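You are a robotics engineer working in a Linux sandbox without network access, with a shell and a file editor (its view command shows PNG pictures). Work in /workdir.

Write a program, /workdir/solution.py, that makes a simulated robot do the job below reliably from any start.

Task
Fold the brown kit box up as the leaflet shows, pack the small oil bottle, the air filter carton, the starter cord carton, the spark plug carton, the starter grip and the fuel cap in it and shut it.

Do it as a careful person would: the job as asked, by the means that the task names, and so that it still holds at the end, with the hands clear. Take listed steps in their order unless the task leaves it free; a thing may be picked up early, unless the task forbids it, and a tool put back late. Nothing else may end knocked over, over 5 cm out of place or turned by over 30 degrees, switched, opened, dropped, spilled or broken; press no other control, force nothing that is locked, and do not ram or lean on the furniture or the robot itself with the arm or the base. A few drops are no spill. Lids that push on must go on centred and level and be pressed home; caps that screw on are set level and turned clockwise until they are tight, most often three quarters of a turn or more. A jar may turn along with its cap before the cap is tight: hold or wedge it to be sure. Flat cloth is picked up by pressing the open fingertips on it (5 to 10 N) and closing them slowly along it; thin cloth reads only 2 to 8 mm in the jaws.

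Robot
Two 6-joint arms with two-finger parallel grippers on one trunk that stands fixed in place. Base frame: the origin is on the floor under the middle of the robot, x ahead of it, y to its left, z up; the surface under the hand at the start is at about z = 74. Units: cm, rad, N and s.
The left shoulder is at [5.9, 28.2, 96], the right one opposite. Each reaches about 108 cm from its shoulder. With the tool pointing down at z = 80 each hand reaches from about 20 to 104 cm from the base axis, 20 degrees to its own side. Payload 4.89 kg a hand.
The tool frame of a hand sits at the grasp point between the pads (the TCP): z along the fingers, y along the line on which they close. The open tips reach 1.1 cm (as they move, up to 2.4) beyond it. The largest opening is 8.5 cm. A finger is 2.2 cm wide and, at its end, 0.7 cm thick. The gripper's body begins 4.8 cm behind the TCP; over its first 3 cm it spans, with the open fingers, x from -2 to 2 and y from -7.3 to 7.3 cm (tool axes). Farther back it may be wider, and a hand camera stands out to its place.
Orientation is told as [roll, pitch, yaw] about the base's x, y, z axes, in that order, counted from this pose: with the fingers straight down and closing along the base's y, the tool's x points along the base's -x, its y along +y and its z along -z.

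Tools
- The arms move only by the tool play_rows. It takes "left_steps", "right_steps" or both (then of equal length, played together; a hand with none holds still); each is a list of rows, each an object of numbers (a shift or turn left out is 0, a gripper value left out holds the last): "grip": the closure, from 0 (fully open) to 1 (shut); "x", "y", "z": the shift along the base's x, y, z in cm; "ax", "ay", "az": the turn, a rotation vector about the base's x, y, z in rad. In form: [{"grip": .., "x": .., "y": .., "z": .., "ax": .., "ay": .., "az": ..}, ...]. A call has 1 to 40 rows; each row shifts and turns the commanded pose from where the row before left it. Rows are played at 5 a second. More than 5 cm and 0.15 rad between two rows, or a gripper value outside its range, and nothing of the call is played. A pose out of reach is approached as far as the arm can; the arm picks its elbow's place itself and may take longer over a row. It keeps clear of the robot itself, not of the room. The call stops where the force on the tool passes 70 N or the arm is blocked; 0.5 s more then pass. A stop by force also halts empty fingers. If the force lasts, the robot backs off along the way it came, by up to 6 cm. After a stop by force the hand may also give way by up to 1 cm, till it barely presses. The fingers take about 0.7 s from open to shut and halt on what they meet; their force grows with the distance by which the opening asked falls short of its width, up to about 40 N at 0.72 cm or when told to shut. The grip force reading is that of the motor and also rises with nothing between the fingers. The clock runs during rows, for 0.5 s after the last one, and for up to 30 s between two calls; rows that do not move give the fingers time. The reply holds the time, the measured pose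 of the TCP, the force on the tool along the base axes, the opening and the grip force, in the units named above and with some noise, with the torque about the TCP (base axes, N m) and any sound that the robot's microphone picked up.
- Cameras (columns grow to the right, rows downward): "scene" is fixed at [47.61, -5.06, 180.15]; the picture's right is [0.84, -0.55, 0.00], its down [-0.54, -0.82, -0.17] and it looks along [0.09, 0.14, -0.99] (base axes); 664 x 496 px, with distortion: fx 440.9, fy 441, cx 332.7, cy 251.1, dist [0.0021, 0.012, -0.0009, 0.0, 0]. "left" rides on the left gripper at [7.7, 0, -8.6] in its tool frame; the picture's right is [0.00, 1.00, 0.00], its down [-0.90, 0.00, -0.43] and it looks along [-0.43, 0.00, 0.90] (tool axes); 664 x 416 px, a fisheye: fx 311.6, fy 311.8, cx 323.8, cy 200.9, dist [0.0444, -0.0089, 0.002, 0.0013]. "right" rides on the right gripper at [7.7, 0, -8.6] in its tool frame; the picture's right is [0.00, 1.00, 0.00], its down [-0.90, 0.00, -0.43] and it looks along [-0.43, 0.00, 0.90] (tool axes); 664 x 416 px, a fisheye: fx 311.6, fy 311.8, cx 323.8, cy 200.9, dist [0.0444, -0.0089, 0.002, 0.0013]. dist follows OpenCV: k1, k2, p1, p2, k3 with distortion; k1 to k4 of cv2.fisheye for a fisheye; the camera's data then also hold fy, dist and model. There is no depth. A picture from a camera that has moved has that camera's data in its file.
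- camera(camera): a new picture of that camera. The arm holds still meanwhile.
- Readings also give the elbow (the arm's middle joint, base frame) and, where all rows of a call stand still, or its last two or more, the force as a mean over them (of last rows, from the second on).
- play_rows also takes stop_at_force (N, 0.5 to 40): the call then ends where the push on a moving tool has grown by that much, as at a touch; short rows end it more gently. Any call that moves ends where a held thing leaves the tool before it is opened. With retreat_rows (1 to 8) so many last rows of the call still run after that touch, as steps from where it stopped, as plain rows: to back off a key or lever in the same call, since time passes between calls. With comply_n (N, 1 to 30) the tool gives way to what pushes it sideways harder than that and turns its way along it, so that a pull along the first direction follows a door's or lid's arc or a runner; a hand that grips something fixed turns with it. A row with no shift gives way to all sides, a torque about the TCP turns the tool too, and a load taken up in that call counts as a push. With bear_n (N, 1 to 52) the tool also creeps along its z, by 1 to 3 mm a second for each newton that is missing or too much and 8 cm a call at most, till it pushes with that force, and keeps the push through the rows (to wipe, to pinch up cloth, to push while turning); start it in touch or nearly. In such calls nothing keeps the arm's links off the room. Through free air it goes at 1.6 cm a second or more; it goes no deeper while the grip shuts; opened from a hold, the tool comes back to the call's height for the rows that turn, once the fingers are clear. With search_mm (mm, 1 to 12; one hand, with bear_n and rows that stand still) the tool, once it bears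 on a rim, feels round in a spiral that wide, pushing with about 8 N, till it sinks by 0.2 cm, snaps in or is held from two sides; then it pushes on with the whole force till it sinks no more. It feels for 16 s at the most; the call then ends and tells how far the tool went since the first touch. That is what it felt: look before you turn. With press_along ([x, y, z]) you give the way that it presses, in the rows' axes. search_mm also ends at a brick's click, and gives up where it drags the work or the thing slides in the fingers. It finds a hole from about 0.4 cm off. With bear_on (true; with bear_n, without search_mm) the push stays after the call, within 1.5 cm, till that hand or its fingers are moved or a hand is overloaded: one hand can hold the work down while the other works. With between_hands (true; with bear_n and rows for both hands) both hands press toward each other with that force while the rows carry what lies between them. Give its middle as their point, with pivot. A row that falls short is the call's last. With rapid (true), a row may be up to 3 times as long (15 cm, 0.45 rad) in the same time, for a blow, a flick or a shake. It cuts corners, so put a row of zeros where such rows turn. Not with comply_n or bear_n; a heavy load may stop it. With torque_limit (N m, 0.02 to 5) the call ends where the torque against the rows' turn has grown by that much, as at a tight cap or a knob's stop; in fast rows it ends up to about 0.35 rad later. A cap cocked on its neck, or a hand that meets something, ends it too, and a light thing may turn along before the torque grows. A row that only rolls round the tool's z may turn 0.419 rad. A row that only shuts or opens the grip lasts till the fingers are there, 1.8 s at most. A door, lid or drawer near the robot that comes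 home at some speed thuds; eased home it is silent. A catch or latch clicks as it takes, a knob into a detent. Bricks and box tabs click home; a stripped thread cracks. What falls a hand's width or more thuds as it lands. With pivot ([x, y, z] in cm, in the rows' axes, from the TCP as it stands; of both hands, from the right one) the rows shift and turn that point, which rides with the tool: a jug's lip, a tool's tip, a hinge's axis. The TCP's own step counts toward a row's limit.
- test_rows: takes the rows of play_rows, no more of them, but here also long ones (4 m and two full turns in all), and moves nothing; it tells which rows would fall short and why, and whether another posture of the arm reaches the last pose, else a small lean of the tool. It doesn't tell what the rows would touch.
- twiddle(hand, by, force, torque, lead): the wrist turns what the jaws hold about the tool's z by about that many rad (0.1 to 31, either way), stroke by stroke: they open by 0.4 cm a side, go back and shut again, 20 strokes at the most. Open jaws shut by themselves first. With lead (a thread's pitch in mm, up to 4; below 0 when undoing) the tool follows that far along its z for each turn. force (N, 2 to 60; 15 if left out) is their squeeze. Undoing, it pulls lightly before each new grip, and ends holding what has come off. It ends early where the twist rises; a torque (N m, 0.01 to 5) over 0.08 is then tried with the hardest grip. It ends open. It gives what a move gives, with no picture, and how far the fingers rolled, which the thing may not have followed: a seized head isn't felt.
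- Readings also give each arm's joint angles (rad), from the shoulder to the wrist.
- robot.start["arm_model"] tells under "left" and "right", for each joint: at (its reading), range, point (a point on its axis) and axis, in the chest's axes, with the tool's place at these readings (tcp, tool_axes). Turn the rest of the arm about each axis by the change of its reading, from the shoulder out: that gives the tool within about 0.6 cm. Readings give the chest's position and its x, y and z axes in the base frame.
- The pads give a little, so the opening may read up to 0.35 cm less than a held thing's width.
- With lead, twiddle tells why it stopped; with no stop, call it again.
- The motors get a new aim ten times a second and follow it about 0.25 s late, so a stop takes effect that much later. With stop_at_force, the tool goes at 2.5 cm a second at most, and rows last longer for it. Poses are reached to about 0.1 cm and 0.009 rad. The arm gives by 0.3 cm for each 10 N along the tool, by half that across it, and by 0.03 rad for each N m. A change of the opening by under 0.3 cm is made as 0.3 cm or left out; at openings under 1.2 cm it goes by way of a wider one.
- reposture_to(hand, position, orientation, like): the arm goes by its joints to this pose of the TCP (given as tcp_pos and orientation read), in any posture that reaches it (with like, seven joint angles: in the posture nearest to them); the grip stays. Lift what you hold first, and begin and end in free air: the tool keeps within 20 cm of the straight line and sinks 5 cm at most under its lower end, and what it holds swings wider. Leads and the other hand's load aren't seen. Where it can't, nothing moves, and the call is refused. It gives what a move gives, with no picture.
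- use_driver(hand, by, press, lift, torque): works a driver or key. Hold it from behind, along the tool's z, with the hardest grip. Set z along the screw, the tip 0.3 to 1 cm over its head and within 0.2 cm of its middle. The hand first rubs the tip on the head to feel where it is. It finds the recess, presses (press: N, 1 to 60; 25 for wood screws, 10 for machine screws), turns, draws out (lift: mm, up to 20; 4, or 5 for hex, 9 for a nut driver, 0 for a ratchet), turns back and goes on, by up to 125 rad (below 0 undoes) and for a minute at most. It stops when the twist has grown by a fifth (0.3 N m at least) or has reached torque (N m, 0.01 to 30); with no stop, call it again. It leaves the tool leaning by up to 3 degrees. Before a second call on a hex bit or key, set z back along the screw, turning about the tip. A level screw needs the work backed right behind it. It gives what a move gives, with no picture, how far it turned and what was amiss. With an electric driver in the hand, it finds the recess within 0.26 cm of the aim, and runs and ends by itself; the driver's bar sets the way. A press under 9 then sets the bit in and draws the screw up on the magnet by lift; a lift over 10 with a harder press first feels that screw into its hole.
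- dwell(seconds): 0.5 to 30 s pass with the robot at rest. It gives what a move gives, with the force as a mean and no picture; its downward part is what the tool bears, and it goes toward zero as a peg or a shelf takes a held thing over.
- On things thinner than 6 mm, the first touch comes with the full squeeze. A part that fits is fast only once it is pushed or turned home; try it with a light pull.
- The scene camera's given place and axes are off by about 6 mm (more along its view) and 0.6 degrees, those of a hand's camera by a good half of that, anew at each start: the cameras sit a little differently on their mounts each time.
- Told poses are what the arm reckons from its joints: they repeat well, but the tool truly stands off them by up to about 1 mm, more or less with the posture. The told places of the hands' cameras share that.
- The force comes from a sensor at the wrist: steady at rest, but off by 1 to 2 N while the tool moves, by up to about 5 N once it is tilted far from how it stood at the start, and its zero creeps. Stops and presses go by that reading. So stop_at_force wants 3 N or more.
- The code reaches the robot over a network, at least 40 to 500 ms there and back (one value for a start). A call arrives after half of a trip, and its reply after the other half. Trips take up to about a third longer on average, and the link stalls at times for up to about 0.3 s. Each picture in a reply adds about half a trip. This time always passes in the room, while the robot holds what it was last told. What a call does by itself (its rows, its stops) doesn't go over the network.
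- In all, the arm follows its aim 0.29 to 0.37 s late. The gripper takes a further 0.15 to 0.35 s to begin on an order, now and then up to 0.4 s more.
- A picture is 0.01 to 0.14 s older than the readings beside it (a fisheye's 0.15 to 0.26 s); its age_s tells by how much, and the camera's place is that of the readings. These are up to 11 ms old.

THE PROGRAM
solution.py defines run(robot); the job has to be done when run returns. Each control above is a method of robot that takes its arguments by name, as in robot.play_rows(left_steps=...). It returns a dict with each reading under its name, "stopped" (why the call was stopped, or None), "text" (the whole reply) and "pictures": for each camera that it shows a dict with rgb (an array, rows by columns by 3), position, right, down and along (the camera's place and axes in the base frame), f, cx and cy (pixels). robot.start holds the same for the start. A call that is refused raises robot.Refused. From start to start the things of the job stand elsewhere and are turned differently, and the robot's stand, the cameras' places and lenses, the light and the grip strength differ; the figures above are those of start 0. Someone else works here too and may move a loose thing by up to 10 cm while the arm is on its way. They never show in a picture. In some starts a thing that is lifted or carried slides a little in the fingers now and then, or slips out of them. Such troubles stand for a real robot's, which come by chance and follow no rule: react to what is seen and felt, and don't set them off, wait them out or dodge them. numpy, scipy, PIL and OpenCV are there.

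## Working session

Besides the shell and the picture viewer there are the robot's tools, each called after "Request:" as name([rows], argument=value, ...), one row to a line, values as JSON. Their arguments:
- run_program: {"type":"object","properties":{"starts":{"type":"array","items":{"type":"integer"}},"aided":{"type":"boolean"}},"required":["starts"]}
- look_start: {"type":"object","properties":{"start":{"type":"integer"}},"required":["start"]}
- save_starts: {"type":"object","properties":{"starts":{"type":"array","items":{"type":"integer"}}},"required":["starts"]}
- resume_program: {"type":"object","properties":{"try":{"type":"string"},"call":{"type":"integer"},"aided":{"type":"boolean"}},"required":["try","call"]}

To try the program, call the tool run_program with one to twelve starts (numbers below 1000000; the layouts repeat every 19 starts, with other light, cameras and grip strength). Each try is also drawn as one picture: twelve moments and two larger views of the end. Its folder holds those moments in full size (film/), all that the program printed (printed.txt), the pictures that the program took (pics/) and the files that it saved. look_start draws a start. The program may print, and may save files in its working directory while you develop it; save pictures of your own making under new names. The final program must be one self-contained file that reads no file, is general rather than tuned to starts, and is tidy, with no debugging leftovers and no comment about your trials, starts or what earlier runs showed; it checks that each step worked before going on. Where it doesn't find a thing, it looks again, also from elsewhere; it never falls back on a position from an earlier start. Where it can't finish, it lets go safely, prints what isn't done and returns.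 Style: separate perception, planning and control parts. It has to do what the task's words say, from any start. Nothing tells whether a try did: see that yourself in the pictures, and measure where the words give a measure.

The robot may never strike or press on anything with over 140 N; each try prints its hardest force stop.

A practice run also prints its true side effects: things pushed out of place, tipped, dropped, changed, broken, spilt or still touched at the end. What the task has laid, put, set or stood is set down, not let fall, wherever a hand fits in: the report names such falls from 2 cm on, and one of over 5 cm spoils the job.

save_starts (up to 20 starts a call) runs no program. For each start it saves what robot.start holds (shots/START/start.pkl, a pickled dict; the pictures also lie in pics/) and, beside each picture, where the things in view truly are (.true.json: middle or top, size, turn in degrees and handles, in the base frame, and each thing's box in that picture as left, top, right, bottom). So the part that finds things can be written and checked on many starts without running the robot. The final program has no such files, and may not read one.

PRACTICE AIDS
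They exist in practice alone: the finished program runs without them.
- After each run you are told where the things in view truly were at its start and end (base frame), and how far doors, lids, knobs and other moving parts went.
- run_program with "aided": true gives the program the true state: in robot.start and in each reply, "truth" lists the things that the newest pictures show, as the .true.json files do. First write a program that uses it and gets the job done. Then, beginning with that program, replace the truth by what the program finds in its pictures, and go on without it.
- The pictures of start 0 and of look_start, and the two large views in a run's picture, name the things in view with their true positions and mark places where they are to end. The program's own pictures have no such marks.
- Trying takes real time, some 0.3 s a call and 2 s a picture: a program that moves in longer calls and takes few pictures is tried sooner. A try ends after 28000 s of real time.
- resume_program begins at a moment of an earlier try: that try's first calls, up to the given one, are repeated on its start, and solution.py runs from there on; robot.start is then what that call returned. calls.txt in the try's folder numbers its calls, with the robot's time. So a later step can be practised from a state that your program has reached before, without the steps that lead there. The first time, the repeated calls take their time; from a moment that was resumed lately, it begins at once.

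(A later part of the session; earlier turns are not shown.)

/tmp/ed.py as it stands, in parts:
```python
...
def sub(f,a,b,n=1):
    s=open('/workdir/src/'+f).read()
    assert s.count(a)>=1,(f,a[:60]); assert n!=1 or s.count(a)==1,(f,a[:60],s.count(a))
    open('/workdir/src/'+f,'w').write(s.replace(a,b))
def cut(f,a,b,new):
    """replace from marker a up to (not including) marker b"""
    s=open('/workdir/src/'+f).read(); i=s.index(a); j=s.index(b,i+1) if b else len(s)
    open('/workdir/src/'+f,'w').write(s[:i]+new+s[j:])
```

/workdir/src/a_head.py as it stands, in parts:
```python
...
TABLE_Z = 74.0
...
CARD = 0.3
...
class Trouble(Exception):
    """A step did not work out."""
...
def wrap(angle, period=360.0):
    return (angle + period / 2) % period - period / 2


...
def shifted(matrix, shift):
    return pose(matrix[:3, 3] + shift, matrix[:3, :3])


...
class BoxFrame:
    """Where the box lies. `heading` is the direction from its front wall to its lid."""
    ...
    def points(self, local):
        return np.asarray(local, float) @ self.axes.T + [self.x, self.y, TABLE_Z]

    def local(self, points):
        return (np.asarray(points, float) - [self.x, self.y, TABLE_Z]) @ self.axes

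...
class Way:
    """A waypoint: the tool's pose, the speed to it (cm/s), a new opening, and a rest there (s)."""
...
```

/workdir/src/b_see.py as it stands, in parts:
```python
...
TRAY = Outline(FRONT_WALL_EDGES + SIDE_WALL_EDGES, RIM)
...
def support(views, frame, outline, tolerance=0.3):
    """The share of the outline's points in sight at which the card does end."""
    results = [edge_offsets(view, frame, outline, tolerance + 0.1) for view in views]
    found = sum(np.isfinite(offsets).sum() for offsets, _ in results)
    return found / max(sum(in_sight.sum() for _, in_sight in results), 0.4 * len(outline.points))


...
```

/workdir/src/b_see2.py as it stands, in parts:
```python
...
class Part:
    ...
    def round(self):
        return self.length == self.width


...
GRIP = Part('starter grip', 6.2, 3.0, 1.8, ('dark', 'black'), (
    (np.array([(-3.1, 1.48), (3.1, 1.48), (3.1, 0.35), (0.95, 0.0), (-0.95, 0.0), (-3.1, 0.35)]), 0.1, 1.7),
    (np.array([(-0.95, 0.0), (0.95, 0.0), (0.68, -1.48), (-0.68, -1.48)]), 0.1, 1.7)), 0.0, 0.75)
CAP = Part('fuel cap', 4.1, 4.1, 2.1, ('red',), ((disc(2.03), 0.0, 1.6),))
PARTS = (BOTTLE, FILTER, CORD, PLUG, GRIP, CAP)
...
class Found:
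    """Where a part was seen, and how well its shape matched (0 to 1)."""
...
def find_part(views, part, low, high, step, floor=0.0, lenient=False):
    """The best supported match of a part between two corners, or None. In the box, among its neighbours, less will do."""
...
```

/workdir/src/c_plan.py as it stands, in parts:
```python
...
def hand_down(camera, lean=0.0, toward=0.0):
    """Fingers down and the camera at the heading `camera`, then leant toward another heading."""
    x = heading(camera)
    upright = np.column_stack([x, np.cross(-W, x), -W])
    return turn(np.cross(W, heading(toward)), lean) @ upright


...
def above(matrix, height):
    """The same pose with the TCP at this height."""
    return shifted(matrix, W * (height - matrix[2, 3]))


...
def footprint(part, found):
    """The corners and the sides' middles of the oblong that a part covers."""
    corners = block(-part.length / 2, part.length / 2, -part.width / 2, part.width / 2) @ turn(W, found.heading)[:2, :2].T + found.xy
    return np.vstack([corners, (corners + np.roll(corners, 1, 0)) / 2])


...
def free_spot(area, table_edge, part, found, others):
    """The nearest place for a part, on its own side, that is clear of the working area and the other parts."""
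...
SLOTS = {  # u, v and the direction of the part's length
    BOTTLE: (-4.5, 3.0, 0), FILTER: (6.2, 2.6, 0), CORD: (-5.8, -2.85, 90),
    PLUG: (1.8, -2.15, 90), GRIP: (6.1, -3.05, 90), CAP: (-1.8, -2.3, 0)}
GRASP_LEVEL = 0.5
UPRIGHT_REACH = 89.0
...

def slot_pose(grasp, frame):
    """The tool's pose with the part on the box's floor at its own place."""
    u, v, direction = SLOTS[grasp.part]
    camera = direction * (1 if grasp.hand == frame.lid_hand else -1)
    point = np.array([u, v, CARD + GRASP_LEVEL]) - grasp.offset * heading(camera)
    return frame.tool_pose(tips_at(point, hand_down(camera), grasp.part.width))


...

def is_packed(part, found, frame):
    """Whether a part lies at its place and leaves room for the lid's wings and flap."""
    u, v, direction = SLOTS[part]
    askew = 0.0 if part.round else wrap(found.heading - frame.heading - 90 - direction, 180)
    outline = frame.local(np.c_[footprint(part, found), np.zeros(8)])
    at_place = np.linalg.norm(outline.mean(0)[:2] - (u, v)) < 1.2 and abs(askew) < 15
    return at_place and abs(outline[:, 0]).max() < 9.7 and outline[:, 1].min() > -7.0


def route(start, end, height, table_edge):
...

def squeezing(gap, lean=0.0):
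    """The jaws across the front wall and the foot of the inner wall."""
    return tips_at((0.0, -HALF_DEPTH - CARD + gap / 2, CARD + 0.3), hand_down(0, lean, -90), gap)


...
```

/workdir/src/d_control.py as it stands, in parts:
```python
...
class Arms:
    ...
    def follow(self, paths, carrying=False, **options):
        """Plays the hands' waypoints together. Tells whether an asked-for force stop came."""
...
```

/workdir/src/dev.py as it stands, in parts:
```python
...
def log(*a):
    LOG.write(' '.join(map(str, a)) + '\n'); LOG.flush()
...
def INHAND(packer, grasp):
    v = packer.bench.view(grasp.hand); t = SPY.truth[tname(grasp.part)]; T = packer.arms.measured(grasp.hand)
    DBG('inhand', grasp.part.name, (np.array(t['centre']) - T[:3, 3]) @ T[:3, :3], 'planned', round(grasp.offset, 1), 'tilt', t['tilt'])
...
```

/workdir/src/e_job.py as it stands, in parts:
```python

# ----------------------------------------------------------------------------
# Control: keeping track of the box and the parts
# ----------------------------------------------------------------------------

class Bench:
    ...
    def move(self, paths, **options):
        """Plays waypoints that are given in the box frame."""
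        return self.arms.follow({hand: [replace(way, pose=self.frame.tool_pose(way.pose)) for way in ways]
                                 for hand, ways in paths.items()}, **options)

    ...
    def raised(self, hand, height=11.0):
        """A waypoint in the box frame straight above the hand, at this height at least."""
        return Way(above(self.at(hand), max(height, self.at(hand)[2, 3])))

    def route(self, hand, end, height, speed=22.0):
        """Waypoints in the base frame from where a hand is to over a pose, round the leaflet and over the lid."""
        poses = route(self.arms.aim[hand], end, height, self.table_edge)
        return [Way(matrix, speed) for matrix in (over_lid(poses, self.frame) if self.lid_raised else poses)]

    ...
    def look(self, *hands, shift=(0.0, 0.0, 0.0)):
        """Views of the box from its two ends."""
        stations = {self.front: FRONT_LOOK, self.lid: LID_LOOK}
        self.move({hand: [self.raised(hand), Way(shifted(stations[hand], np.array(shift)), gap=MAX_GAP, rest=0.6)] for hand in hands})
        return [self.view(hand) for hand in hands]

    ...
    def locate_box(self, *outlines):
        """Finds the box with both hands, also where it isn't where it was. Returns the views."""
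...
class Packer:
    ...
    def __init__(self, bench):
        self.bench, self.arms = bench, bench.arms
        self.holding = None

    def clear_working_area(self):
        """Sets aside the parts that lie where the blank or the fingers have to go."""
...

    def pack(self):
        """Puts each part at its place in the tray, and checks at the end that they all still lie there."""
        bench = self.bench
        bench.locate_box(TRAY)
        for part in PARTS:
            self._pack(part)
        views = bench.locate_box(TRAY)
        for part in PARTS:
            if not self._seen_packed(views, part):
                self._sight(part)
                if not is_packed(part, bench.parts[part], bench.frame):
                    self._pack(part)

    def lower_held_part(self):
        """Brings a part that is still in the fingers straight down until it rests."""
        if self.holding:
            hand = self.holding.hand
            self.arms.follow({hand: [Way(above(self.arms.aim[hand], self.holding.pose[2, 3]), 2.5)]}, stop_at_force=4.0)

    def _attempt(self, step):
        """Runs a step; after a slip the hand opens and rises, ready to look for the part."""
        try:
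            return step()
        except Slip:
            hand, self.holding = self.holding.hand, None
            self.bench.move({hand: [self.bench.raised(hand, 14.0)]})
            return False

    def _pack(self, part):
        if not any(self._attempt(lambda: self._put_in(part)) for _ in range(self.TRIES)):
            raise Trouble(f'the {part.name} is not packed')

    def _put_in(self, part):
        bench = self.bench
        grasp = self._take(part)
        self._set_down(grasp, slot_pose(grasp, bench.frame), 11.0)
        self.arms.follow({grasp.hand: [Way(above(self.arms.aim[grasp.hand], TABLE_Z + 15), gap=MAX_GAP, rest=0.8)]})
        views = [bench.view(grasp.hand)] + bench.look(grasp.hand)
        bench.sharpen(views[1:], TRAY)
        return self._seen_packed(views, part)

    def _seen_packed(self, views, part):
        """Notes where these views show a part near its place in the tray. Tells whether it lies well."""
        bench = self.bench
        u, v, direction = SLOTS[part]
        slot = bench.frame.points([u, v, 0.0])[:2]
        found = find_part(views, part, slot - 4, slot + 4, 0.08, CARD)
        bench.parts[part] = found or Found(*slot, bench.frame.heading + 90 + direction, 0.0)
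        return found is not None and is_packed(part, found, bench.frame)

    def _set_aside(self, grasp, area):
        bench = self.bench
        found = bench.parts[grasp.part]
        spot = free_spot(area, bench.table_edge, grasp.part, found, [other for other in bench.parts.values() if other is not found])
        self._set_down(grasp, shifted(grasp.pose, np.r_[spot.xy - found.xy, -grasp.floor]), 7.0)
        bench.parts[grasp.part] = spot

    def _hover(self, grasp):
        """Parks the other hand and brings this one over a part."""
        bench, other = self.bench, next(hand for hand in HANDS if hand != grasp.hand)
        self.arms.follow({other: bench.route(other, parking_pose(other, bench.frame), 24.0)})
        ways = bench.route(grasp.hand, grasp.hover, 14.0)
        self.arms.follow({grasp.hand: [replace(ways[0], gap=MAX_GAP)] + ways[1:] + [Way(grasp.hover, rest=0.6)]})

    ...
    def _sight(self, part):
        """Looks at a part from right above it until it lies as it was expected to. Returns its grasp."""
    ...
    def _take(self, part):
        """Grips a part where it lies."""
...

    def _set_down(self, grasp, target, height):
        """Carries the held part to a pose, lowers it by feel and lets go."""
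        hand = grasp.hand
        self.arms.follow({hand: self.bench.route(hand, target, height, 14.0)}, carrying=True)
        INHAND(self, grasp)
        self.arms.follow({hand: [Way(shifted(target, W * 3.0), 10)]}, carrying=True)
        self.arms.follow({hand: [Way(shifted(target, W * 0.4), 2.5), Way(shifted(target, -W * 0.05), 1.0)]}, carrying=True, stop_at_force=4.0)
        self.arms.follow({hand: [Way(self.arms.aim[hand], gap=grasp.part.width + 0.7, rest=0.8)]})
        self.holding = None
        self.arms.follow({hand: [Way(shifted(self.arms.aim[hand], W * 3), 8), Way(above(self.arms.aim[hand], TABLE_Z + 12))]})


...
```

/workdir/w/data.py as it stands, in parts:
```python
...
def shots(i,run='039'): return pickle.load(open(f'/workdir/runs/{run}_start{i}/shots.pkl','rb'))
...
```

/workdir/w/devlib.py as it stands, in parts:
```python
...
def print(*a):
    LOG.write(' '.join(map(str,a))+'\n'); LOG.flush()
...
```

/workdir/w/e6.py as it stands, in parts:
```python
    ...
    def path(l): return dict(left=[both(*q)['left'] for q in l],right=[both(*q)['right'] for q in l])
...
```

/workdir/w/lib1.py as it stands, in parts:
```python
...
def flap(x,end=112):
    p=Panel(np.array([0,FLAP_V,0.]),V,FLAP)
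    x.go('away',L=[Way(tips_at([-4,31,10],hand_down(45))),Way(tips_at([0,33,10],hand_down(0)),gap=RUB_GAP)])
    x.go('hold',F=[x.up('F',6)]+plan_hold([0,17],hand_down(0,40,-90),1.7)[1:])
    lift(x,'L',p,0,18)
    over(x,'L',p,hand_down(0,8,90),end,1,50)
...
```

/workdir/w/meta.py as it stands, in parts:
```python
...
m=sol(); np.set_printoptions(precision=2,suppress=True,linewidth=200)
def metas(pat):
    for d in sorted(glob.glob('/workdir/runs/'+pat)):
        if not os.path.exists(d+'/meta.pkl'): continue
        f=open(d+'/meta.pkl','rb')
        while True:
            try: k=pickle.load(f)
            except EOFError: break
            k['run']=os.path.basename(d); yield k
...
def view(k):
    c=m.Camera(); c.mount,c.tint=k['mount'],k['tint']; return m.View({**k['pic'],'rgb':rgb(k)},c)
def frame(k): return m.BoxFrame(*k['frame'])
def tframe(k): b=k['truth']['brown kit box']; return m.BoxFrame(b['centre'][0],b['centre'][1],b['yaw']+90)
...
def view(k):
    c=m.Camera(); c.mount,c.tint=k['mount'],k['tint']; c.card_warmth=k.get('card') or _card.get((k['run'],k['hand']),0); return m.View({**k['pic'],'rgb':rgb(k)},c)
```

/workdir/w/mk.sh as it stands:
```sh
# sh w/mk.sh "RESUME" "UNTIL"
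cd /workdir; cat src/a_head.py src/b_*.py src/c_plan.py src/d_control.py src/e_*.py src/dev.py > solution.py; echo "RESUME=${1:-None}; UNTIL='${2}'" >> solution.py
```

```bash
cd /workdir; ls runs | tail -30; cat w/meta.py; cat w/g60.py; cat w/b3.py; cat w/sum.sh w/lg.sh; ls w
```

```text
046_start37
046_start47
047_start36
048_start36
049_start36
050_start31
051_start19
051_start20
051_start23
051_start24
051_start25
051_start30
051_start31
051_start32
051_start33
051_start34
051_start36
051_start39
052_start24
052_start40
052_start41
052_start43
052_start45
052_start46
052_start48
052_start50
052_start52
052_start54
052_start56
052_start60
import pickle,glob,os,sys,types,numpy as np,cv2
def sol():
    src=''.join(open('/workdir/src/'+f).read() for f in sorted(os.listdir('/workdir/src')) if f[1]=='_')
    m=types.ModuleType('sol'); sys.modules['sol']=m; exec(src,m.__dict__); return m
m=sol(); np.set_printoptions(precision=2,suppress=True,linewidth=200)
def metas(pat):
    for d in sorted(glob.glob('/workdir/runs/'+pat)):
        if not os.path.exists(d+'/meta.pkl'): continue
        f=open(d+'/meta.pkl','rb')
        while True:
            try: k=pickle.load(f)
            except EOFError: break
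            k['run']=os.path.basename(d); yield k
def rgb(k): return cv2.imdecode(k['png'],1)
def view(k):
    c=m.Camera(); c.mount,c.tint=k['mount'],k['tint']; return m.View({**k['pic'],'rgb':rgb(k)},c)
def frame(k): return m.BoxFrame(*k['frame'])
def tframe(k): b=k['truth']['brown kit box']; return m.BoxFrame(b['centre'][0],b['centre'][1],b['yaw']+90)
def ang(k): return {(''.join(w[0] for w in n.split()) if ' ' in n else n):round(t['now']) for n,t in k['truth'].items() if 'now' in t}
def grid(ims,n,f='/workdir/w/r.png',s=1):
    ims=[cv2.resize(i,None,fx=s,fy=s,interpolation=cv2.INTER_AREA) for i in ims]
    while len(ims)%n: ims.append(ims[0]*0)
    cv2.imwrite(f,np.vstack([np.hstack(ims[k:k+n]) for k in range(0,len(ims),n)])[:,:,::-1])
_card={}
def view(k):
    c=m.Camera(); c.mount,c.tint=k['mount'],k['tint']; c.card_warmth=k.get('card') or _card.get((k['run'],k['hand']),0); return m.View({**k['pic'],'rgb':rgb(k)},c)
from meta import *
k=[k for k in metas('052_start60') if k['n']==195][0]; v=view(k); im=rgb(k).copy(); f=tframe(k)
for fr,col in((f,(0,255,0)),):
    off,ins=m.edge_offsets(v,fr,m.TRAY,1.6); P=m.TRAY.seen_from(v,fr); print(off.round(1))
    im=cv2.resize(im,None,fx=2,fy=2)
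    for p,q in zip(v.pixels(fr.points(P)),v.pixels(fr.points(P+np.nan_to_num(off)[:,None]*m.TRAY.normals))):
        cv2.circle(im,tuple((2*p).astype(int)),1,col,-1); cv2.circle(im,tuple((2*q).astype(int)),1,(255,0,0),-1)
cv2.imwrite('r.png',im[100:700,350:1000,::-1])
# survey performance of all parts on the logged survey views
from meta import *
import sys, itertools
from multiprocessing import Pool
def tn(p): return 'small oil bottle' if p is m.BOTTLE else p.name
def one(run):
    ks=[k for k in metas(run) if k['step']=='survey']; last=[k for k in metas(run) if k['step']!='survey'][:1]
    if not ks or not last: return ''
    cal={}
    for k in metas(run):
        if k['step']!='survey' and k['hand'] not in cal: cal[k['hand']]=k
    for k in ks: k.update({n:cal[k['hand']][n] for n in('mount','tint','edge')})
    vs=[view(k) for k in ks[:6]]; e=ks[0]['edge']; o=run+' '
    for p in [m.PARTS[int(i)] for i in sys.argv[2]]:
        t=ks[5]['truth'].get(tn(p)); f=m.find_part(vs,p,(e,-62),(e+65,62),.16)
        o+='%-24s'%('none' if f is None else 'no truth' if not t else '%.1f,%.1f,%d/%.2f'%(f.x-t['centre'][0],f.y-t['centre'][1],0 if p.round else m.wrap(f.heading-t['yaw'],360 if p in(m.BOTTLE,m.GRIP) else 180),f.match))
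    return o
for o in Pool(2).map(one,[os.path.basename(d) for d in sorted(glob.glob('/workdir/runs/'+sys.argv[1]))]): print(o)
# sh w/sum.sh RUN PATTERN WIDTH
date +%T; for d in /workdir/runs/$1_*; do echo "## $(basename $d)"; grep -E "${2:-^(==|>>)}" $d/log.txt | cut -c1-${3:-200}; done
# sh w/lg.sh DIR FROM TO WIDTH
sed -n "/== $2/,/== ${3:-END}/p" /workdir/runs/$1/log.txt | grep -v ' shot ' | sed 's/; the commanded pose is now the measured//; s/stopped in //; s/np.float64//g; s/-0,/0,/g; s/-0)/0)/g' | cut -c1-${4:-170}
b1.py
b2.py
b3.py
cam.py
data.py
devlib.py
dist.py
e1.py
e2.py
e3.py
e4.py
e5.py
e6.py
e7.py
ed.py
f1.py
f2.py
f3.py
f4.py
f5.py
fake.py
fake2.py
g1.py
g2.py
g3.py
g54.py
g55.py
g60.py
h1.py
h2.py
kin.py
lay.py
leaf007.png
leaf009.png
leaf011.png
leaf013.png
leaf016.png
lg.sh
lib1.py
m1.png
m2.png
meta.py
mk.sh
mont.py
off.py
p1.py
p2.py
p3.py
p4.py
r.png
rect.py
s5.py
starts.txt
sum.sh
t.py
top.py
```

```bash
cd /workdir/w; cat > g61.py <<'E'
# support of the standing frame in the single look after each put_in
from meta import *
rows=[]
for k in metas('05[12]_*'):
    if k['step']=='pack' and '_put_in' in k['by'] and 'look' in k['by']:
        v=view(k); t=tframe(k); f=frame(k)
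        s0=m.support([v],f,m.TRAY); 
        sh=[m.support([v],m.BoxFrame(f.x+dx,f.y+dy,f.heading),m.TRAY) for dx,dy in((.7,0),(0,.7),(-.7,0),(0,-.7))]
        rows.append((s0,max(sh),min(sh),np.hypot(f.x-t.x,f.y-t.y),k['hand']==f.lid_hand))
        if s0<.75: print(k['run'],k['n'],k['hand']==f.lid_hand,round(s0,2),np.round(sh,2),round(rows[-1][3],2))
r=np.array(rows,float); print(len(r))
for h in(0,1): print(h,np.percentile(r[r[:,4]==h,:4],[0,5,50,95,100],axis=0))
E
python g61.py; python b3.py '052_*' 4
```

```text
133
0 [[0.76 0.52 0.23 0.04]
 [0.83 0.52 0.3  0.06]
 [0.98 0.64 0.44 0.18]
 [1.   0.76 0.46 0.32]
 [1.   0.84 0.48 0.92]]
1 [[0.85 0.55 0.1  0.03]
 [0.86 0.62 0.14 0.06]
 [1.   0.75 0.29 0.17]
 [1.   1.   0.33 0.3 ]
 [1.   1.   0.44 0.36]]
052_start24 0.0,0.2,-2/0.89         
052_start40 -0.1,-0.0,-1/0.90       
052_start41 -0.0,-0.0,0/0.90        
052_start43 0.2,0.1,0/0.87          
052_start45 0.1,0.1,0/0.89          
052_start46 -0.3,-0.2,0/0.91        
052_start48 -0.1,-0.3,0/0.90        
052_start50 -0.1,0.1,0/0.90         
052_start52 0.2,-0.2,0/0.89         
052_start54 0.0,0.1,-1/0.85         
052_start56 -0.0,0.0,0/0.89         
052_start60 0.0,-0.1,0/0.89         
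```

View /workdir/w/leaf009.png

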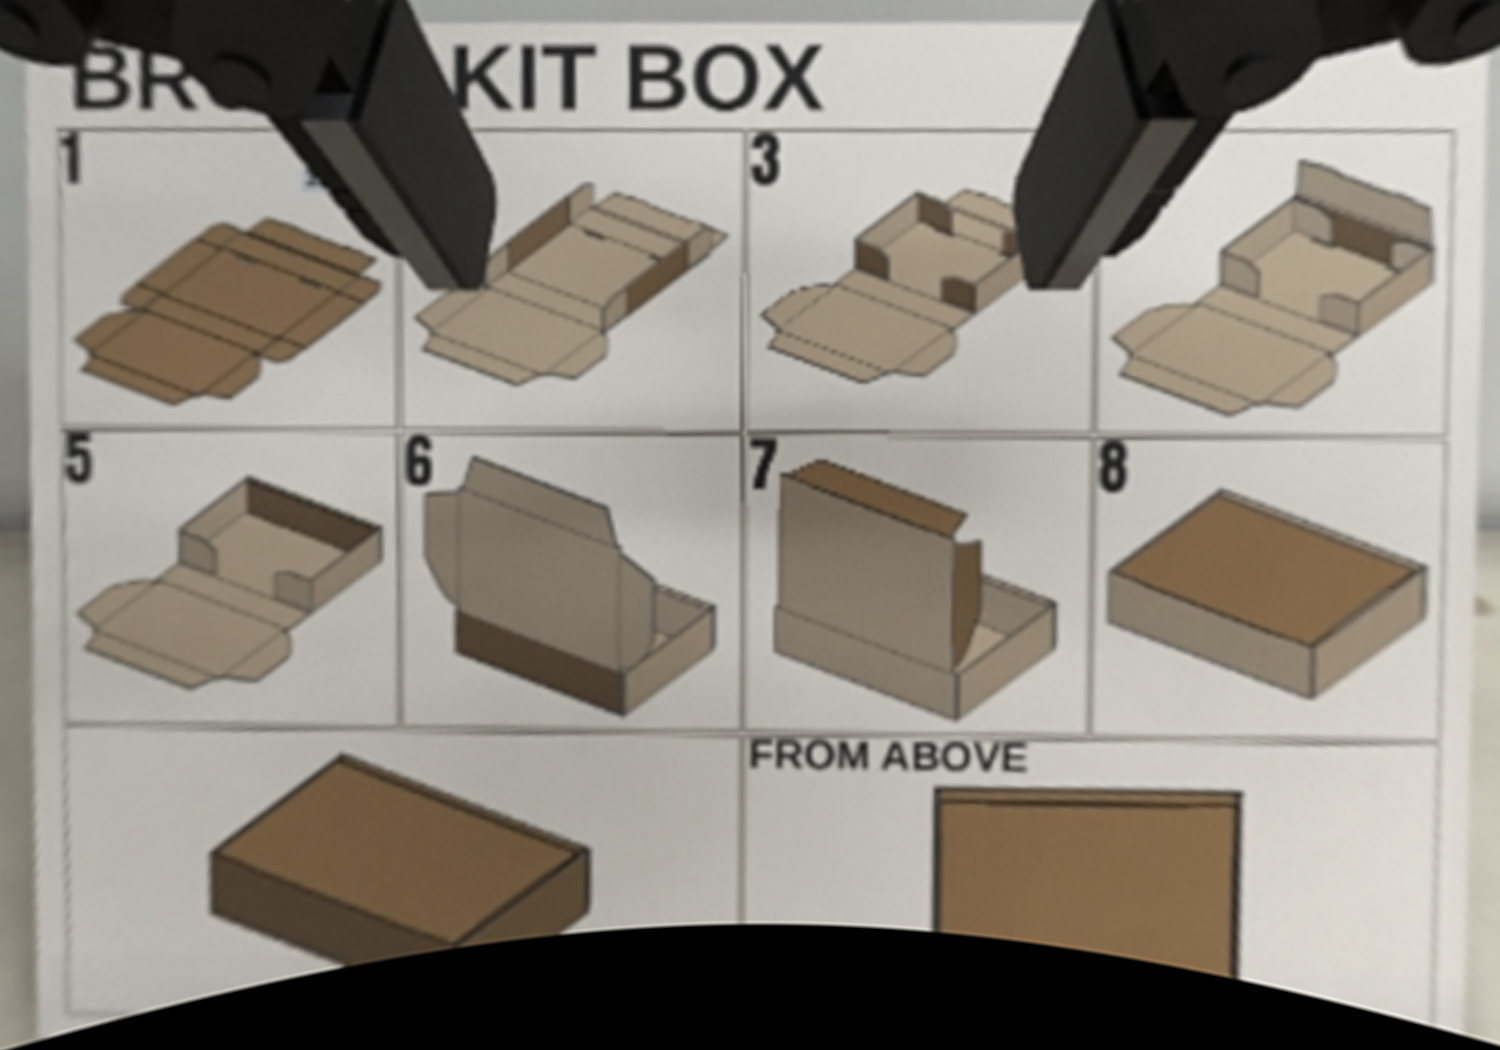

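```bash
cd /workdir; cat > w/sh1.py <<'E'
import glob,re,sys,numpy as np,collections
R=collections.defaultdict(list)
for d in sorted(glob.glob('/workdir/runs/'+sys.argv[1])):
    step=''; shots=[]
    for l in open(d+'/log.txt'):
        if l.startswith('== '): step=l.split()[1]
        m=re.match(r'>> sharpen (\w+) err\((.*?)\) (.*)',l)
        if ' shot ' in l: shots.append(l.split('shot ')[1].split()[0])
        elif m:
            e=[float(x) for x in m.group(2).split(',')]; n=len(set(shots)); R[step,n].append(np.abs(e))
            if m.group(1)=='False' or max(abs(e[0]),abs(e[1]))>.45 or abs(e[2])>1.5: print(d[-12:],step,n,l.strip())
        elif l.startswith('#'): shots=[]
for k,v in R.items(): print(k,len(v),np.mean(v,0).round(2),np.max(v,0))
E
python w/sh1.py '05[12]_*'; python w/sh1.py '04[56]_*' | head -30
```

```text
/051_start19 square_blank 2 >> sharpen False err(1.0,-1.2,-13.0) [0.08]
/051_start33 pack 1 >> sharpen True err(0.6,-0.1,0.4) [0.94]
/052_start60 pack 1 >> sharpen True err(1.1,-0.0,-0.3) [0.63]
('square_blank', 2) 33 [0.09 0.11 0.6 ] [ 1.   1.2 13. ]
('fold_sides', 1) 23 [0.05 0.07 0.21] [0.1 0.2 0.5]
('fold_ears', 1) 138 [0.08 0.07 0.29] [0.2 0.2 0.7]
('crease_lid', 2) 23 [0.09 0.05 0.32] [0.2 0.2 0.7]
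('pack', 2) 44 [0.11 0.14 0.29] [0.3 0.3 0.9]
('pack', 1) 133 [0.12 0.11 0.3 ] [1.1 0.3 0.8]
('shut_lid', 2) 22 [0.05 0.14 0.26] [0.2 0.3 0.6]
s/045_start0 square_blank 2 >> sharpen False err(1.1,-1.1,-17.0) [0.07]
('square_blank', 2) 33 [0.07 0.11 0.76] [ 1.1  1.1 17. ]
('fold_sides', 1) 24 [0.05 0.08 0.26] [0.2 0.2 0.7]
('fold_ears', 1) 144 [0.06 0.06 0.26] [0.2 0.2 0.7]
('crease_lid', 2) 23 [0.08 0.07 0.3 ] [0.2 0.2 0.7]
('pack', 2) 32 [0.08 0.09 0.3 ] [0.3 0.2 0.7]
('pack', 1) 127 [0.1  0.11 0.29] [0.3 0.3 0.8]
('shut_lid', 2) 31 [0.06 0.11 0.27] [0.2 0.3 0.6]
```

```bash
cd /workdir; sh w/lg.sh 052_start60 pack shut_lid 150 | tail -48; cat > w/sh2.py <<'E'
from meta import *
import time
from multiprocessing import Pool
def tn(p): return 'small oil bottle' if p is m.BOTTLE else p.name
def one(run):
    ks=[k for k in metas(run) if k['step']=='pack' and 'locate_box' in k['by']][-2:]
    if len(ks)<2: return run
    vs=[view(k) for k in ks]; f=frame(ks[0]); o=run+' '; t0=time.time()
    for p in m.PARTS:
        u,v,d=m.SLOTS[p]; s=f.points([u,v,0])[:2]; t=ks[1]['truth'][tn(p)]
        g=m.find_part(vs,p,s-4,s+4,.08,m.CARD)
        o+='%-22s'%('none' if g is None else '%.1f,%.1f/%.2f %s'%(g.x-t['centre'][0],g.y-t['centre'][1],g.match,'' if m.is_packed(p,g,f) else 'NO'))
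    return o+'%.1fs'%(time.time()-t0)
for o in Pool(2).map(one,[os.path.basename(d) for d in sorted(glob.glob('/workdir/runs/'+sys.argv[1]))]): print(o)
E
cd w; python sh2.py '05[12]_*'
```

```text
>> find starter grip 0.1,-0.3,0/0.78 (array([ 4.9 , -2.95,  1.2 ]), -90, 0)
#199  530s L(4.8,-2.7,5.4) F(0,0,0) g4.6/0 
#200  532s L(4.8,-2.7,4.1) F(1,-1,2) g4.6/0 !! row 5 (left hand): the force on the tool changed by as much as was asked; the commanded p 
#201  535s L(4.7,-2.6,13.1) F(0,-1,-1) g5.6/0 
#202  537s R(-3.7,42.5,24.0) F(0,0,0) g8.5/0 
#203  539s L(4.8,-2.6,13.2) F(1,-1,0) g8.5/0 
>> find starter grip 0.1,-0.3,0/0.78 (array([ 4.9 , -2.95,  1.2 ]), -90, 0)
#205  542s L(4.7,-2.7,5.4) F(0,-1,0) g4.6/0 
#206  544s L(4.7,-2.7,3.2) F(1,-1,0) g4.6/0 
#207  546s L(4.7,-2.7,3.2) F(0,0,0) g3.0/19 
#208  548s L(6.1,-3.1,11.0) F(-1,0,-1) g3.0/18 
>> inhand starter grip [ 0.27 -0.04  2.04] planned -0.0 tilt 0
#210  550s L(6.1,-3.0,6.1) F(0,-1,0) g3.0/19 
#211  552s L(6.1,-3.0,3.5) F(-1,-1,1) g3.0/19 !! row 8 (left hand): the force on the tool changed by as much as was asked; the commanded p 
#212  554s L(6.1,-3.0,3.6) F(0,-1,0) g3.7/0 box=(58.3, 0.6, 74.1, 178.0, 0)
#213  556s L(6.1,-3.0,12.0) F(0,0,-1) g3.7/0 
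#214  558s L(6.1,-3.0,15.0) F(0,0,-2) g8.5/0 
#216  561s L(-0.0,-9.0,28.0) F(0,0,-1) g8.5/0 
>> sharpen True err(-0.2,0.1,0.3) [1.0]
>> find starter grip 0.0,-0.5,0/0.79 (array([ 7.26, -3.48,  1.2 ]), 89, 0)
#218  565s L(-0.8,-41.5,24.0) F(1,1,0) g8.5/0 
#219  568s R(5.8,43.3,12.7) F(1,-1,0) g8.5/0 
>> find fuel cap 0.1,-0.0,0/0.96 (array([ 5.89, 43.3 ,  1.  ]), -42, 0)
#221  570s R(5.8,43.3,5.3) F(0,0,0) g5.7/0 
#222  573s R(5.7,43.3,2.8) F(0,0,1) g5.7/0 
#223  575s R(5.7,43.3,2.8) F(0,0,1) g4.0/18 
#224  583s R(-1.8,-2.3,11.0) F(0,0,0) g4.0/18 
>> inhand fuel cap [0.13 0.08 1.71] planned 0.0 tilt 1
#226  585s R(-1.8,-2.3,6.0) F(0,0,0) g4.0/19 
#227  586s R(-1.8,-2.3,5.1) F(0,0,0) g4.0/19 !! row 5 (right hand): the force on the tool changed by as much as was asked; the commanded  
#228  589s R(-1.8,-2.3,5.1) F(0,0,0) g4.8/0 
#229  590s R(-1.8,-2.3,12.0) F(0,0,0) g4.8/0 
#230  592s R(-1.8,-2.3,15.0) F(0,0,0) g8.5/0 
#232  597s R(-0.0,19.4,28.0) F(0,0,0) g8.5/0 
>> sharpen True err(-0.4,-0.1,0.1) [0.97]
>> find fuel cap -0.1,1.0,0/0.89 (array([-1.77, -2.22,  2.3 ]), -76, 34)
#234  601s L(0.0,-9.0,28.1) F(0,-1,-1) g8.5/0 R(0.0,19.5,28.0) F(0,0,0) g8.5/0 
>> sharpen True err(-0.1,0.1,0.3) [0.96]
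>> find oil bottle -0.1,-0.0,0/0.87 (array([-4.58,  2.91,  1.3 ]), 0, 0)
>> find air filter carton -0.1,-0.2,0/0.89 (array([6.33, 2.54, 1.3 ]), 0, 0)
>> find starter cord carton 0.2,-0.4,0/0.93 (array([-5.8 , -2.93,  1.3 ]), 90, 0)
>> find spark plug carton 0.0,-0.1,2/0.81 (array([ 1.27, -2.12,  1.4 ]), 90, 0)
>> find starter grip -0.1,-0.6,0/0.80 (array([ 7.22, -3.44,  1.2 ]), 89, 0)
#237  605s R(-3.3,42.4,24.0) F(0,-1,1) g8.5/0 
#238  608s L(7.3,-2.9,13.1) F(0,0,0) g8.5/0 
>> find starter grip 0.0,-0.4,0/0.79 (array([ 7.22, -3.44,  1.2 ]), 89, 0)
>> find fuel cap -0.2,-0.4,0/0.91 (array([-2.02, -2.32,  2.3 ]), -76, 34)
== shut_lid call 239 t 608 err(-0.1,0.1,0.3) lf=49 llw=97 rlw=100 rfe=90 bw=35 iw=88 wt=91 fw=89 lbe=89 ls=90 rs=89 lfe=90 rbe=88
051_start19 0.0,0.1/0.85          -0.2,-0.2/0.90        0.1,-0.4/0.92         -0.0,0.3/0.80         -0.1,-0.4/0.78        -0.2,-0.1/0.92        0.8s
051_start20 -0.0,-0.1/0.86        -0.2,0.2/0.91         0.1,-0.3/0.93         0.1,-0.4/0.83         -0.1,-0.5/0.78        -0.0,0.0/0.93         0.7s
051_start23 -0.0,-0.2/0.88        -0.2,0.3/0.91         0.2,-0.3/0.93         0.0,-0.3/0.79         -0.0,-0.5/0.75        0.1,0.0/0.95          0.7s
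051_start24
051_start25 0.0,-0.1/0.89         0.0,0.1/0.93          0.1,0.2/0.93          0.1,0.3/0.81          -0.0,0.2/0.81         -0.0,-0.2/0.95        0.7s
051_start30 0.1,-0.2/0.85         -0.1,0.3/0.91 NO      0.3,-0.4/0.95         0.2,0.3/0.79          0.0,-0.6/0.80         0.1,0.1/0.95          0.6s
051_start31 0.2,0.0/0.77          -0.1,0.5/0.92         0.1,-0.3/0.93         0.2,0.2/0.81          -0.1,-0.2/0.79        0.1,-0.1/0.95         0.7s
051_start32 -0.0,0.1/0.84         -0.2,-0.3/0.88        0.2,-0.2/0.91         -0.0,-0.2/0.80        -0.2,-0.5/0.76        -0.0,0.0/0.96         0.7s
051_start33 -0.2,0.0/0.88         -0.2,0.5/0.93         -0.1,-0.2/0.91        0.1,0.3/0.81          -0.2,-0.5/0.77        -0.1,0.2/0.96         0.8s
051_start34 0.0,-0.0/0.84         -0.1,0.3/0.93         0.1,-0.3/0.92         0.2,-0.3/0.83         0.0,-0.0/0.74         0.1,0.1/0.96          0.6s
051_start36 0.1,-0.1/0.87         -0.0,0.3/0.91         0.3,-0.4/0.94         0.1,0.1/0.81          0.1,-0.5/0.79         0.1,-0.1/0.93         0.8s
051_start39 0.0,-0.0/0.87         -0.1,-0.2/0.90        0.1,-0.3/0.92         0.1,0.1/0.82          -0.0,-0.4/0.76        0.0,0.1/0.94          0.7s
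052_start24 0.0,-0.1/0.87         -0.0,0.4/0.91         0.2,-0.3/0.92         -0.0,-0.2/0.81        -0.1,-0.3/0.75        0.0,0.1/0.94          0.8s
052_start40 0.1,-0.1/0.78         -0.0,0.4/0.90         0.0,-0.4/0.94         0.0,-0.2/0.84         -0.3,-0.5/0.78        -0.1,-0.1/0.95        0.8s
052_start41 -0.0,-0.0/0.85        -0.1,0.4/0.93         0.0,-0.4/0.94         -0.0,-0.3/0.80        -0.1,-0.5/0.77        -0.0,0.1/0.96         0.7s
052_start43 0.1,0.1/0.89          -0.1,-0.2/0.90        0.3,-0.2/0.93         0.1,-0.2/0.79         -0.0,-0.2/0.75        0.2,0.1/0.95          0.7s
052_start45 0.1,0.0/0.80          -0.2,0.4/0.92         0.1,0.2/0.94          -0.1,-0.2/0.81        -0.1,-0.4/0.78        0.0,0.2/0.94          0.7s
052_start46 -0.2,-0.0/0.87        -0.3,0.3/0.93         0.1,-0.4/0.94         -0.1,-0.3/0.83        -0.3,-0.5/0.77        -0.1,-0.0/0.94        0.7s
052_start48 -0.3,-0.3/0.89        -0.4,-0.4/0.89        -0.2,-0.5/0.94        -0.3,-0.4/0.82        -0.3,-0.7/0.78        -0.1,-0.1/0.95        0.7s
052_start50 0.2,0.0/0.79          -0.2,0.5/0.91 NO      0.2,-0.3/0.94         0.1,-0.2/0.84         -0.1,-0.0/0.71        0.1,-0.1/0.94         0.7s
052_start52 0.1,-0.1/0.87         -0.1,0.3/0.93         0.3,-0.3/0.94         0.2,0.2/0.81          0.1,-0.5/0.80         0.1,0.0/0.94          0.8s
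052_start54
052_start56 0.1,-0.1/0.78         -0.2,0.3/0.93         0.1,-0.4/0.95         0.1,-0.2/0.82         -0.1,-0.5/0.73        0.1,-0.2/0.93         0.7s
052_start60 -0.1,-0.0/0.87        -0.1,-0.2/0.89        0.2,-0.4/0.94         0.1,-0.1/0.82         -0.2,-0.6/0.80 NO     -0.2,-0.4/0.92        0.8s
```

```bash
cd /workdir; cat w/dist.py; for r in 045 046 051 052; do python w/dist.py $r; done 2>&1 | cut -c1-200 | head -60
```

```text
import pickle,glob,sys,numpy as np,re
def load(f):
    out=[]
    with open(f,'rb') as h:
        while True:
            try: m=pickle.load(h); m.pop('png'); out.append(m)
            except EOFError: return out
names=['small oil bottle','air filter carton','starter cord carton','spark plug carton','starter grip','fuel cap','brown kit box']
for d in sorted(sum([glob.glob(f'runs/{a}_*') for a in sys.argv[1:]],[])):
    M=load(d+'/meta.pkl'); last={}; ev=[]; held=None
    L=open(d+'/log.txt').read()
    inh=re.findall(r'#(\d+) [^\n]*\n>> inhand (.*?) \[(.*?)\] planned (\S+) tilt (\S+)',L)
    heldat={(int(n),nm.replace('oil bottle','small oil bottle')) for n,nm,*_ in inh}
    skip=set()
    for m in M:
        for n in names:
            t=m['truth'].get(n)
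            if not t: continue
            c=np.array(t['centre'])
            if (m['n'],n) in heldat: skip.add(n); last[n]=c; continue
            if n in last and np.linalg.norm(c-last[n])>1.0:
                if n in skip: skip.discard(n)
                elif not(n==names[-1] and m['step']=='square_blank'): ev.append(f"{n.split()[-2]}@{m['step']}#{m['n']}:{np.linalg.norm(c-last[n]):.1f}")
            last[n]=c
    sl=[f"{nm.split()[-2]}:{v.split()}/{p}/t{t}" for n,nm,v,p,t in inh if abs(float(v.split()[0])-float(p))>0.35 or float(t)>3]
    print(d[5:],ev,sl)
045_start0 [] []
045_start1 [] []
045_start11 [] []
045_start13 [] []
045_start15 [] []
045_start17 [] ["plug:['-0.', '0.03', '1.85']/-0.0/t4"]
045_start2 [] []
045_start4 ['fuel@crease_lid#131:6.8'] []
045_start5 ['cord@pack#164:9.0'] []
045_start6 [] []
045_start7 [] ["oil:['-0.95', '0.05', '1.7']/0.7/t0"]
045_start9 [] []
046_start21 ['fuel@pack#219:9.5'] []
046_start22 [] []
046_start26 [] []
046_start27 [] []
046_start28 ['oil@gather#36:10.5'] []
046_start29 [] []
046_start31 [] []
046_start33 ['filter@pack#147:7.8'] []
046_start35 [] []
046_start36 ['plug@gather#41:2.5'] []
046_start37 ['fuel@pack#200:7.1'] []
046_start47 ['oil@gather#37:10.5', 'starter@pack#204:6.2'] []
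051_start19 [] []
051_start20 [] []
051_start23 [] []
051_start24 [] []
051_start25 [] []
051_start30 ['starter@clear_working_area#44:5.7'] []
051_start31 [] []
051_start32 ['cord@pack#168:9.4'] []
051_start33 [] []
051_start34 [] []
051_start36 ['plug@gather#42:5.4'] []
051_start39 [] []
052_start24 ['filter@pack#145:9.7', 'cord@pack#172:13.6'] []
052_start40 [] []
052_start41 [] []
052_start43 [] []
052_start45 [] []
052_start46 ['fuel@clear_working_area#32:8.5'] []
052_start48 ['oil@pack#156:8.8', 'plug@pack#225:1.2'] ["oil:['0.34', '0.01', '2.66']/0.7/t2"]
052_start50 ['cord@pack#181:8.8'] []
052_start52 [] ["filter:['0.39', '0.', '1.73']/-0.0/t0"]
052_start54 [] []
052_start56 [] []
052_start60 [] []
```

```bash
cd /workdir; cat w/ed.py; cp -r src src_052; python - <<'E'
import sys; sys.path.insert(0,'/workdir/w')
from ed import *
sub('c_plan.py',"PLUG: (1.8, -2.15, 90), GRIP: (6.1, -3.05, 90), CAP: (-1.8, -2.3, 0)}\n","PLUG: (1.95, -2.15, 90), GRIP: (6.15, -3.05, 90), CAP: (-1.72, -2.3, 0)}\nNUDGES = (0 * U, -0.45 * U, 0.45 * U, -0.5 * V, 0.5 * V)\n")
cut('e_job.py','    def pack(self):','    def lower_held_part',
'''    def pack(self):
        """Puts part after part at its place in the tray, until a look shows them all lying there."""
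        for _ in range(3 * len(PARTS)):
            views = self.bench.locate_box(TRAY)
            part = next((part for part in PARTS if part not in self.brought or not self._lies_packed(views, part)), None)
            if part is None:
                return
            self._attempt(lambda: self._put_in(part))
        raise Trouble('the parts do not all lie at their places')

''')
cut('e_job.py','    def _attempt(self, step):','    def _hover(self, grasp):',
'''    def _attempt(self, step):
        """Runs a step; after a slip the hand rises, ready to look for the part."""
        try:
            step()
        except Slip:
            hand, self.holding = self.holding.hand, None
            self.bench.move({hand: [self.bench.raised(hand, 14.0)]})

    def _put_in(self, part):
        """Sets a part down at its place, or a little beside it where it meets something; failing that, puts it back."""
        bench = self.bench
        grasp = self._take(part)
        target = slot_pose(grasp, bench.frame)
        self._carry(grasp, target, 11.0)
        if any(self._lower(grasp, shifted(target, bench.frame.axes @ nudge)) for nudge in NUDGES):
            self.brought.add(part)
            bench.parts[part] = slot_place(part, bench.frame)
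        else:
            self._carry(grasp, grasp.pose, 11.0)
            self._lower(grasp, grasp.pose)
        self._let_go(grasp)

    def _lies_packed(self, views, part):
        """Whether a part lies well in the tray; where the views leave a doubt, a hand takes a closer look."""
        bench = self.bench
        slot = slot_place(part, bench.frame)
        found = find_part(views, part, slot.xy - 4, slot.xy + 4, 0.08, CARD)
        bench.parts[part] = found or bench.parts[part]
        if found is None or not is_packed(part, found, bench.frame):
            self._sight(part)
        return is_packed(part, bench.parts[part], bench.frame)

    def _set_aside(self, grasp, area):
        bench = self.bench
        found = bench.parts[grasp.part]
        spot = free_spot(area, bench.table_edge, grasp.part, found, [other for other in bench.parts.values() if other is not found])
        target = shifted(grasp.pose, np.r_[spot.xy - found.xy, -grasp.floor])
        self._carry(grasp, target, 7.0)
        self._lower(grasp, target)
        self._let_go(grasp)
        bench.parts[grasp.part] = spot

''')
cut('e_job.py','    def _set_down(self','\n\n# ----------------------------------------------------------------------------\n# Control: folding',
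'''    def _carry(self, grasp, target, height):
        self.arms.follow({grasp.hand: self.bench.route(grasp.hand, target, height, 14.0)}, carrying=True)
        INHAND(self, grasp)

    def _lower(self, grasp, target):
        """Lowers the held part by feel. Tells whether it got down to the pose, and didn't come to rest on something else."""
        hand = grasp.hand
        clear = shifted(self.arms.aim[hand], W * 0.4)
        self.arms.follow({hand: [Way(clear), Way(above(target, clear[2, 3]), 5, rest=0.4)]}, carrying=True)
        self.arms.follow({hand: [Way(shifted(target, W * 0.4), 2.5), Way(shifted(target, -W * 0.05), 1.0)]}, carrying=True, stop_at_force=4.0)
        return self.arms.aim[hand][2, 3] < target[2, 3] + 1.3

    def _let_go(self, grasp):
        hand = grasp.hand
        self.arms.follow({hand: [Way(self.arms.aim[hand], gap=grasp.part.width + 0.7, rest=0.8)]})
        self.holding = None
        self.arms.follow({hand: [Way(shifted(self.arms.aim[hand], W * 3), 8), Way(above(self.arms.aim[hand], TABLE_Z + 12))]})
''')
sub('e_job.py','''        self.holding = None

    def clear_working''','''        self.holding, self.brought = None, set()

    def clear_working''')
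sub('c_plan.py','''def slot_pose(grasp, frame):''','''def slot_place(part, frame):
    u, v, direction = SLOTS[part]
    return Found(*frame.points([u, v, 0.0])[:2], frame.heading + 90 + direction, 0.0)


def slot_pose(grasp, frame):''')
cut('c_plan.py','def is_packed','def route(','''def is_packed(part, found, frame):
    """Whether a part lies at its place and leaves room for the lid's wings and flap."""
    slot = slot_place(part, frame)
    askew = 0.0 if part.round else wrap(found.heading - slot.heading, 180)
    outline = frame.local(np.c_[footprint(part, found), np.zeros(8)])
    return np.linalg.norm(found.xy - slot.xy) < 1.2 and abs(askew) < 15 and abs(outline[:, 0]).max() < 9.7 and outline[:, 1].min() > -7.0


''')
sub('c_plan.py','def squeezing(gap, lean=0.0):','def squeezing(gap):')
sub('c_plan.py','CARD + 0.3), hand_down(0, lean, -90), gap)','CARD + 0.3), hand_down(0), gap)')
E
sed -n '/^class Packer/,/def _hover/p' src/e_job.py | head -60; sh w/mk.sh; python w/fake2.py 0 9 | tail -20
```

```text
import re,sys
def sub(f,a,b,n=1):
    s=open('/workdir/src/'+f).read()
    assert s.count(a)>=1,(f,a[:60]); assert n!=1 or s.count(a)==1,(f,a[:60],s.count(a))
    open('/workdir/src/'+f,'w').write(s.replace(a,b))
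def cut(f,a,b,new):
    """replace from marker a up to (not including) marker b"""
    s=open('/workdir/src/'+f).read(); i=s.index(a); j=s.index(b,i+1) if b else len(s)
    open('/workdir/src/'+f,'w').write(s[:i]+new+s[j:])
class Packer:
    """Moves the parts out of the way and into the box."""
    TRIES = 4

    def __init__(self, bench):
        self.bench, self.arms = bench, bench.arms
        self.holding, self.brought = None, set()

    def clear_working_area(self):
        """Sets aside the parts that lie where the blank or the fingers have to go."""
        bench = self.bench
        area = working_area(bench.frame, working_frame(bench.frame, bench.table_edge))
        for part in PARTS:
            for _ in range(self.TRIES):
                if part not in bench.parts or clearance(area, part, bench.parts[part]) > 1.5:
                    break
                self._attempt(lambda: self._set_aside(self._take(part), area))
            else:
                raise Trouble(f'the {part.name} stays in the way')

    def gather(self):
        """Draws the parts that lie far out nearer, while nothing stands in the way."""
        for part in list(self.bench.parts):
            if not self._plan(part).upright:
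                self._reach(part)

    def pack(self):
        """Puts part after part at its place in the tray, until a look shows them all lying there."""
        for _ in range(3 * len(PARTS)):
            views = self.bench.locate_box(TRAY)
            part = next((part for part in PARTS if part not in self.brought or not self._lies_packed(views, part)), None)
            if part is None:
                return
            self._attempt(lambda: self._put_in(part))
        raise Trouble('the parts do not all lie at their places')

    def lower_held_part(self):
        """Brings a part that is still in the fingers straight down until it rests."""
        if self.holding:
            hand = self.holding.hand
            self.arms.follow({hand: [Way(above(self.arms.aim[hand], self.holding.pose[2, 3]), 2.5)]}, stop_at_force=4.0)

    def _attempt(self, step):
        """Runs a step; after a slip the hand rises, ready to look for the part."""
        try:
            step()
        except Slip:
            hand, self.holding = self.holding.hand, None
            self.bench.move({hand: [self.bench.raised(hand, 14.0)]})

    def _put_in(self, part):
        """Sets a part down at its place, or a little beside it where it meets something; failing that, puts it back."""
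        bench = self.bench
        grasp = self._take(part)
        target = slot_pose(grasp, bench.frame)
        self._carry(grasp, target, 11.0)
        if any(self._lower(grasp, shifted(target, bench.frame.axes @ nudge)) for nudge in NUDGES):
            self.brought.add(part)
            bench.parts[part] = slot_place(part, bench.frame)
        else:
0 calls 236 t 591 ['old_front1566/oll_front1588/_play1118:c3.4', 'old_front1566/oll_front1594/_play1118:c4.4', 'The box is folded, packed and shut.']
9 calls 234 t 589 ['old_front1566/oll_front1588/_play1118:c3.4', 'old_front1566/oll_front1594/_play1118:c4.4', 'The box is folded, packed and shut.']
```

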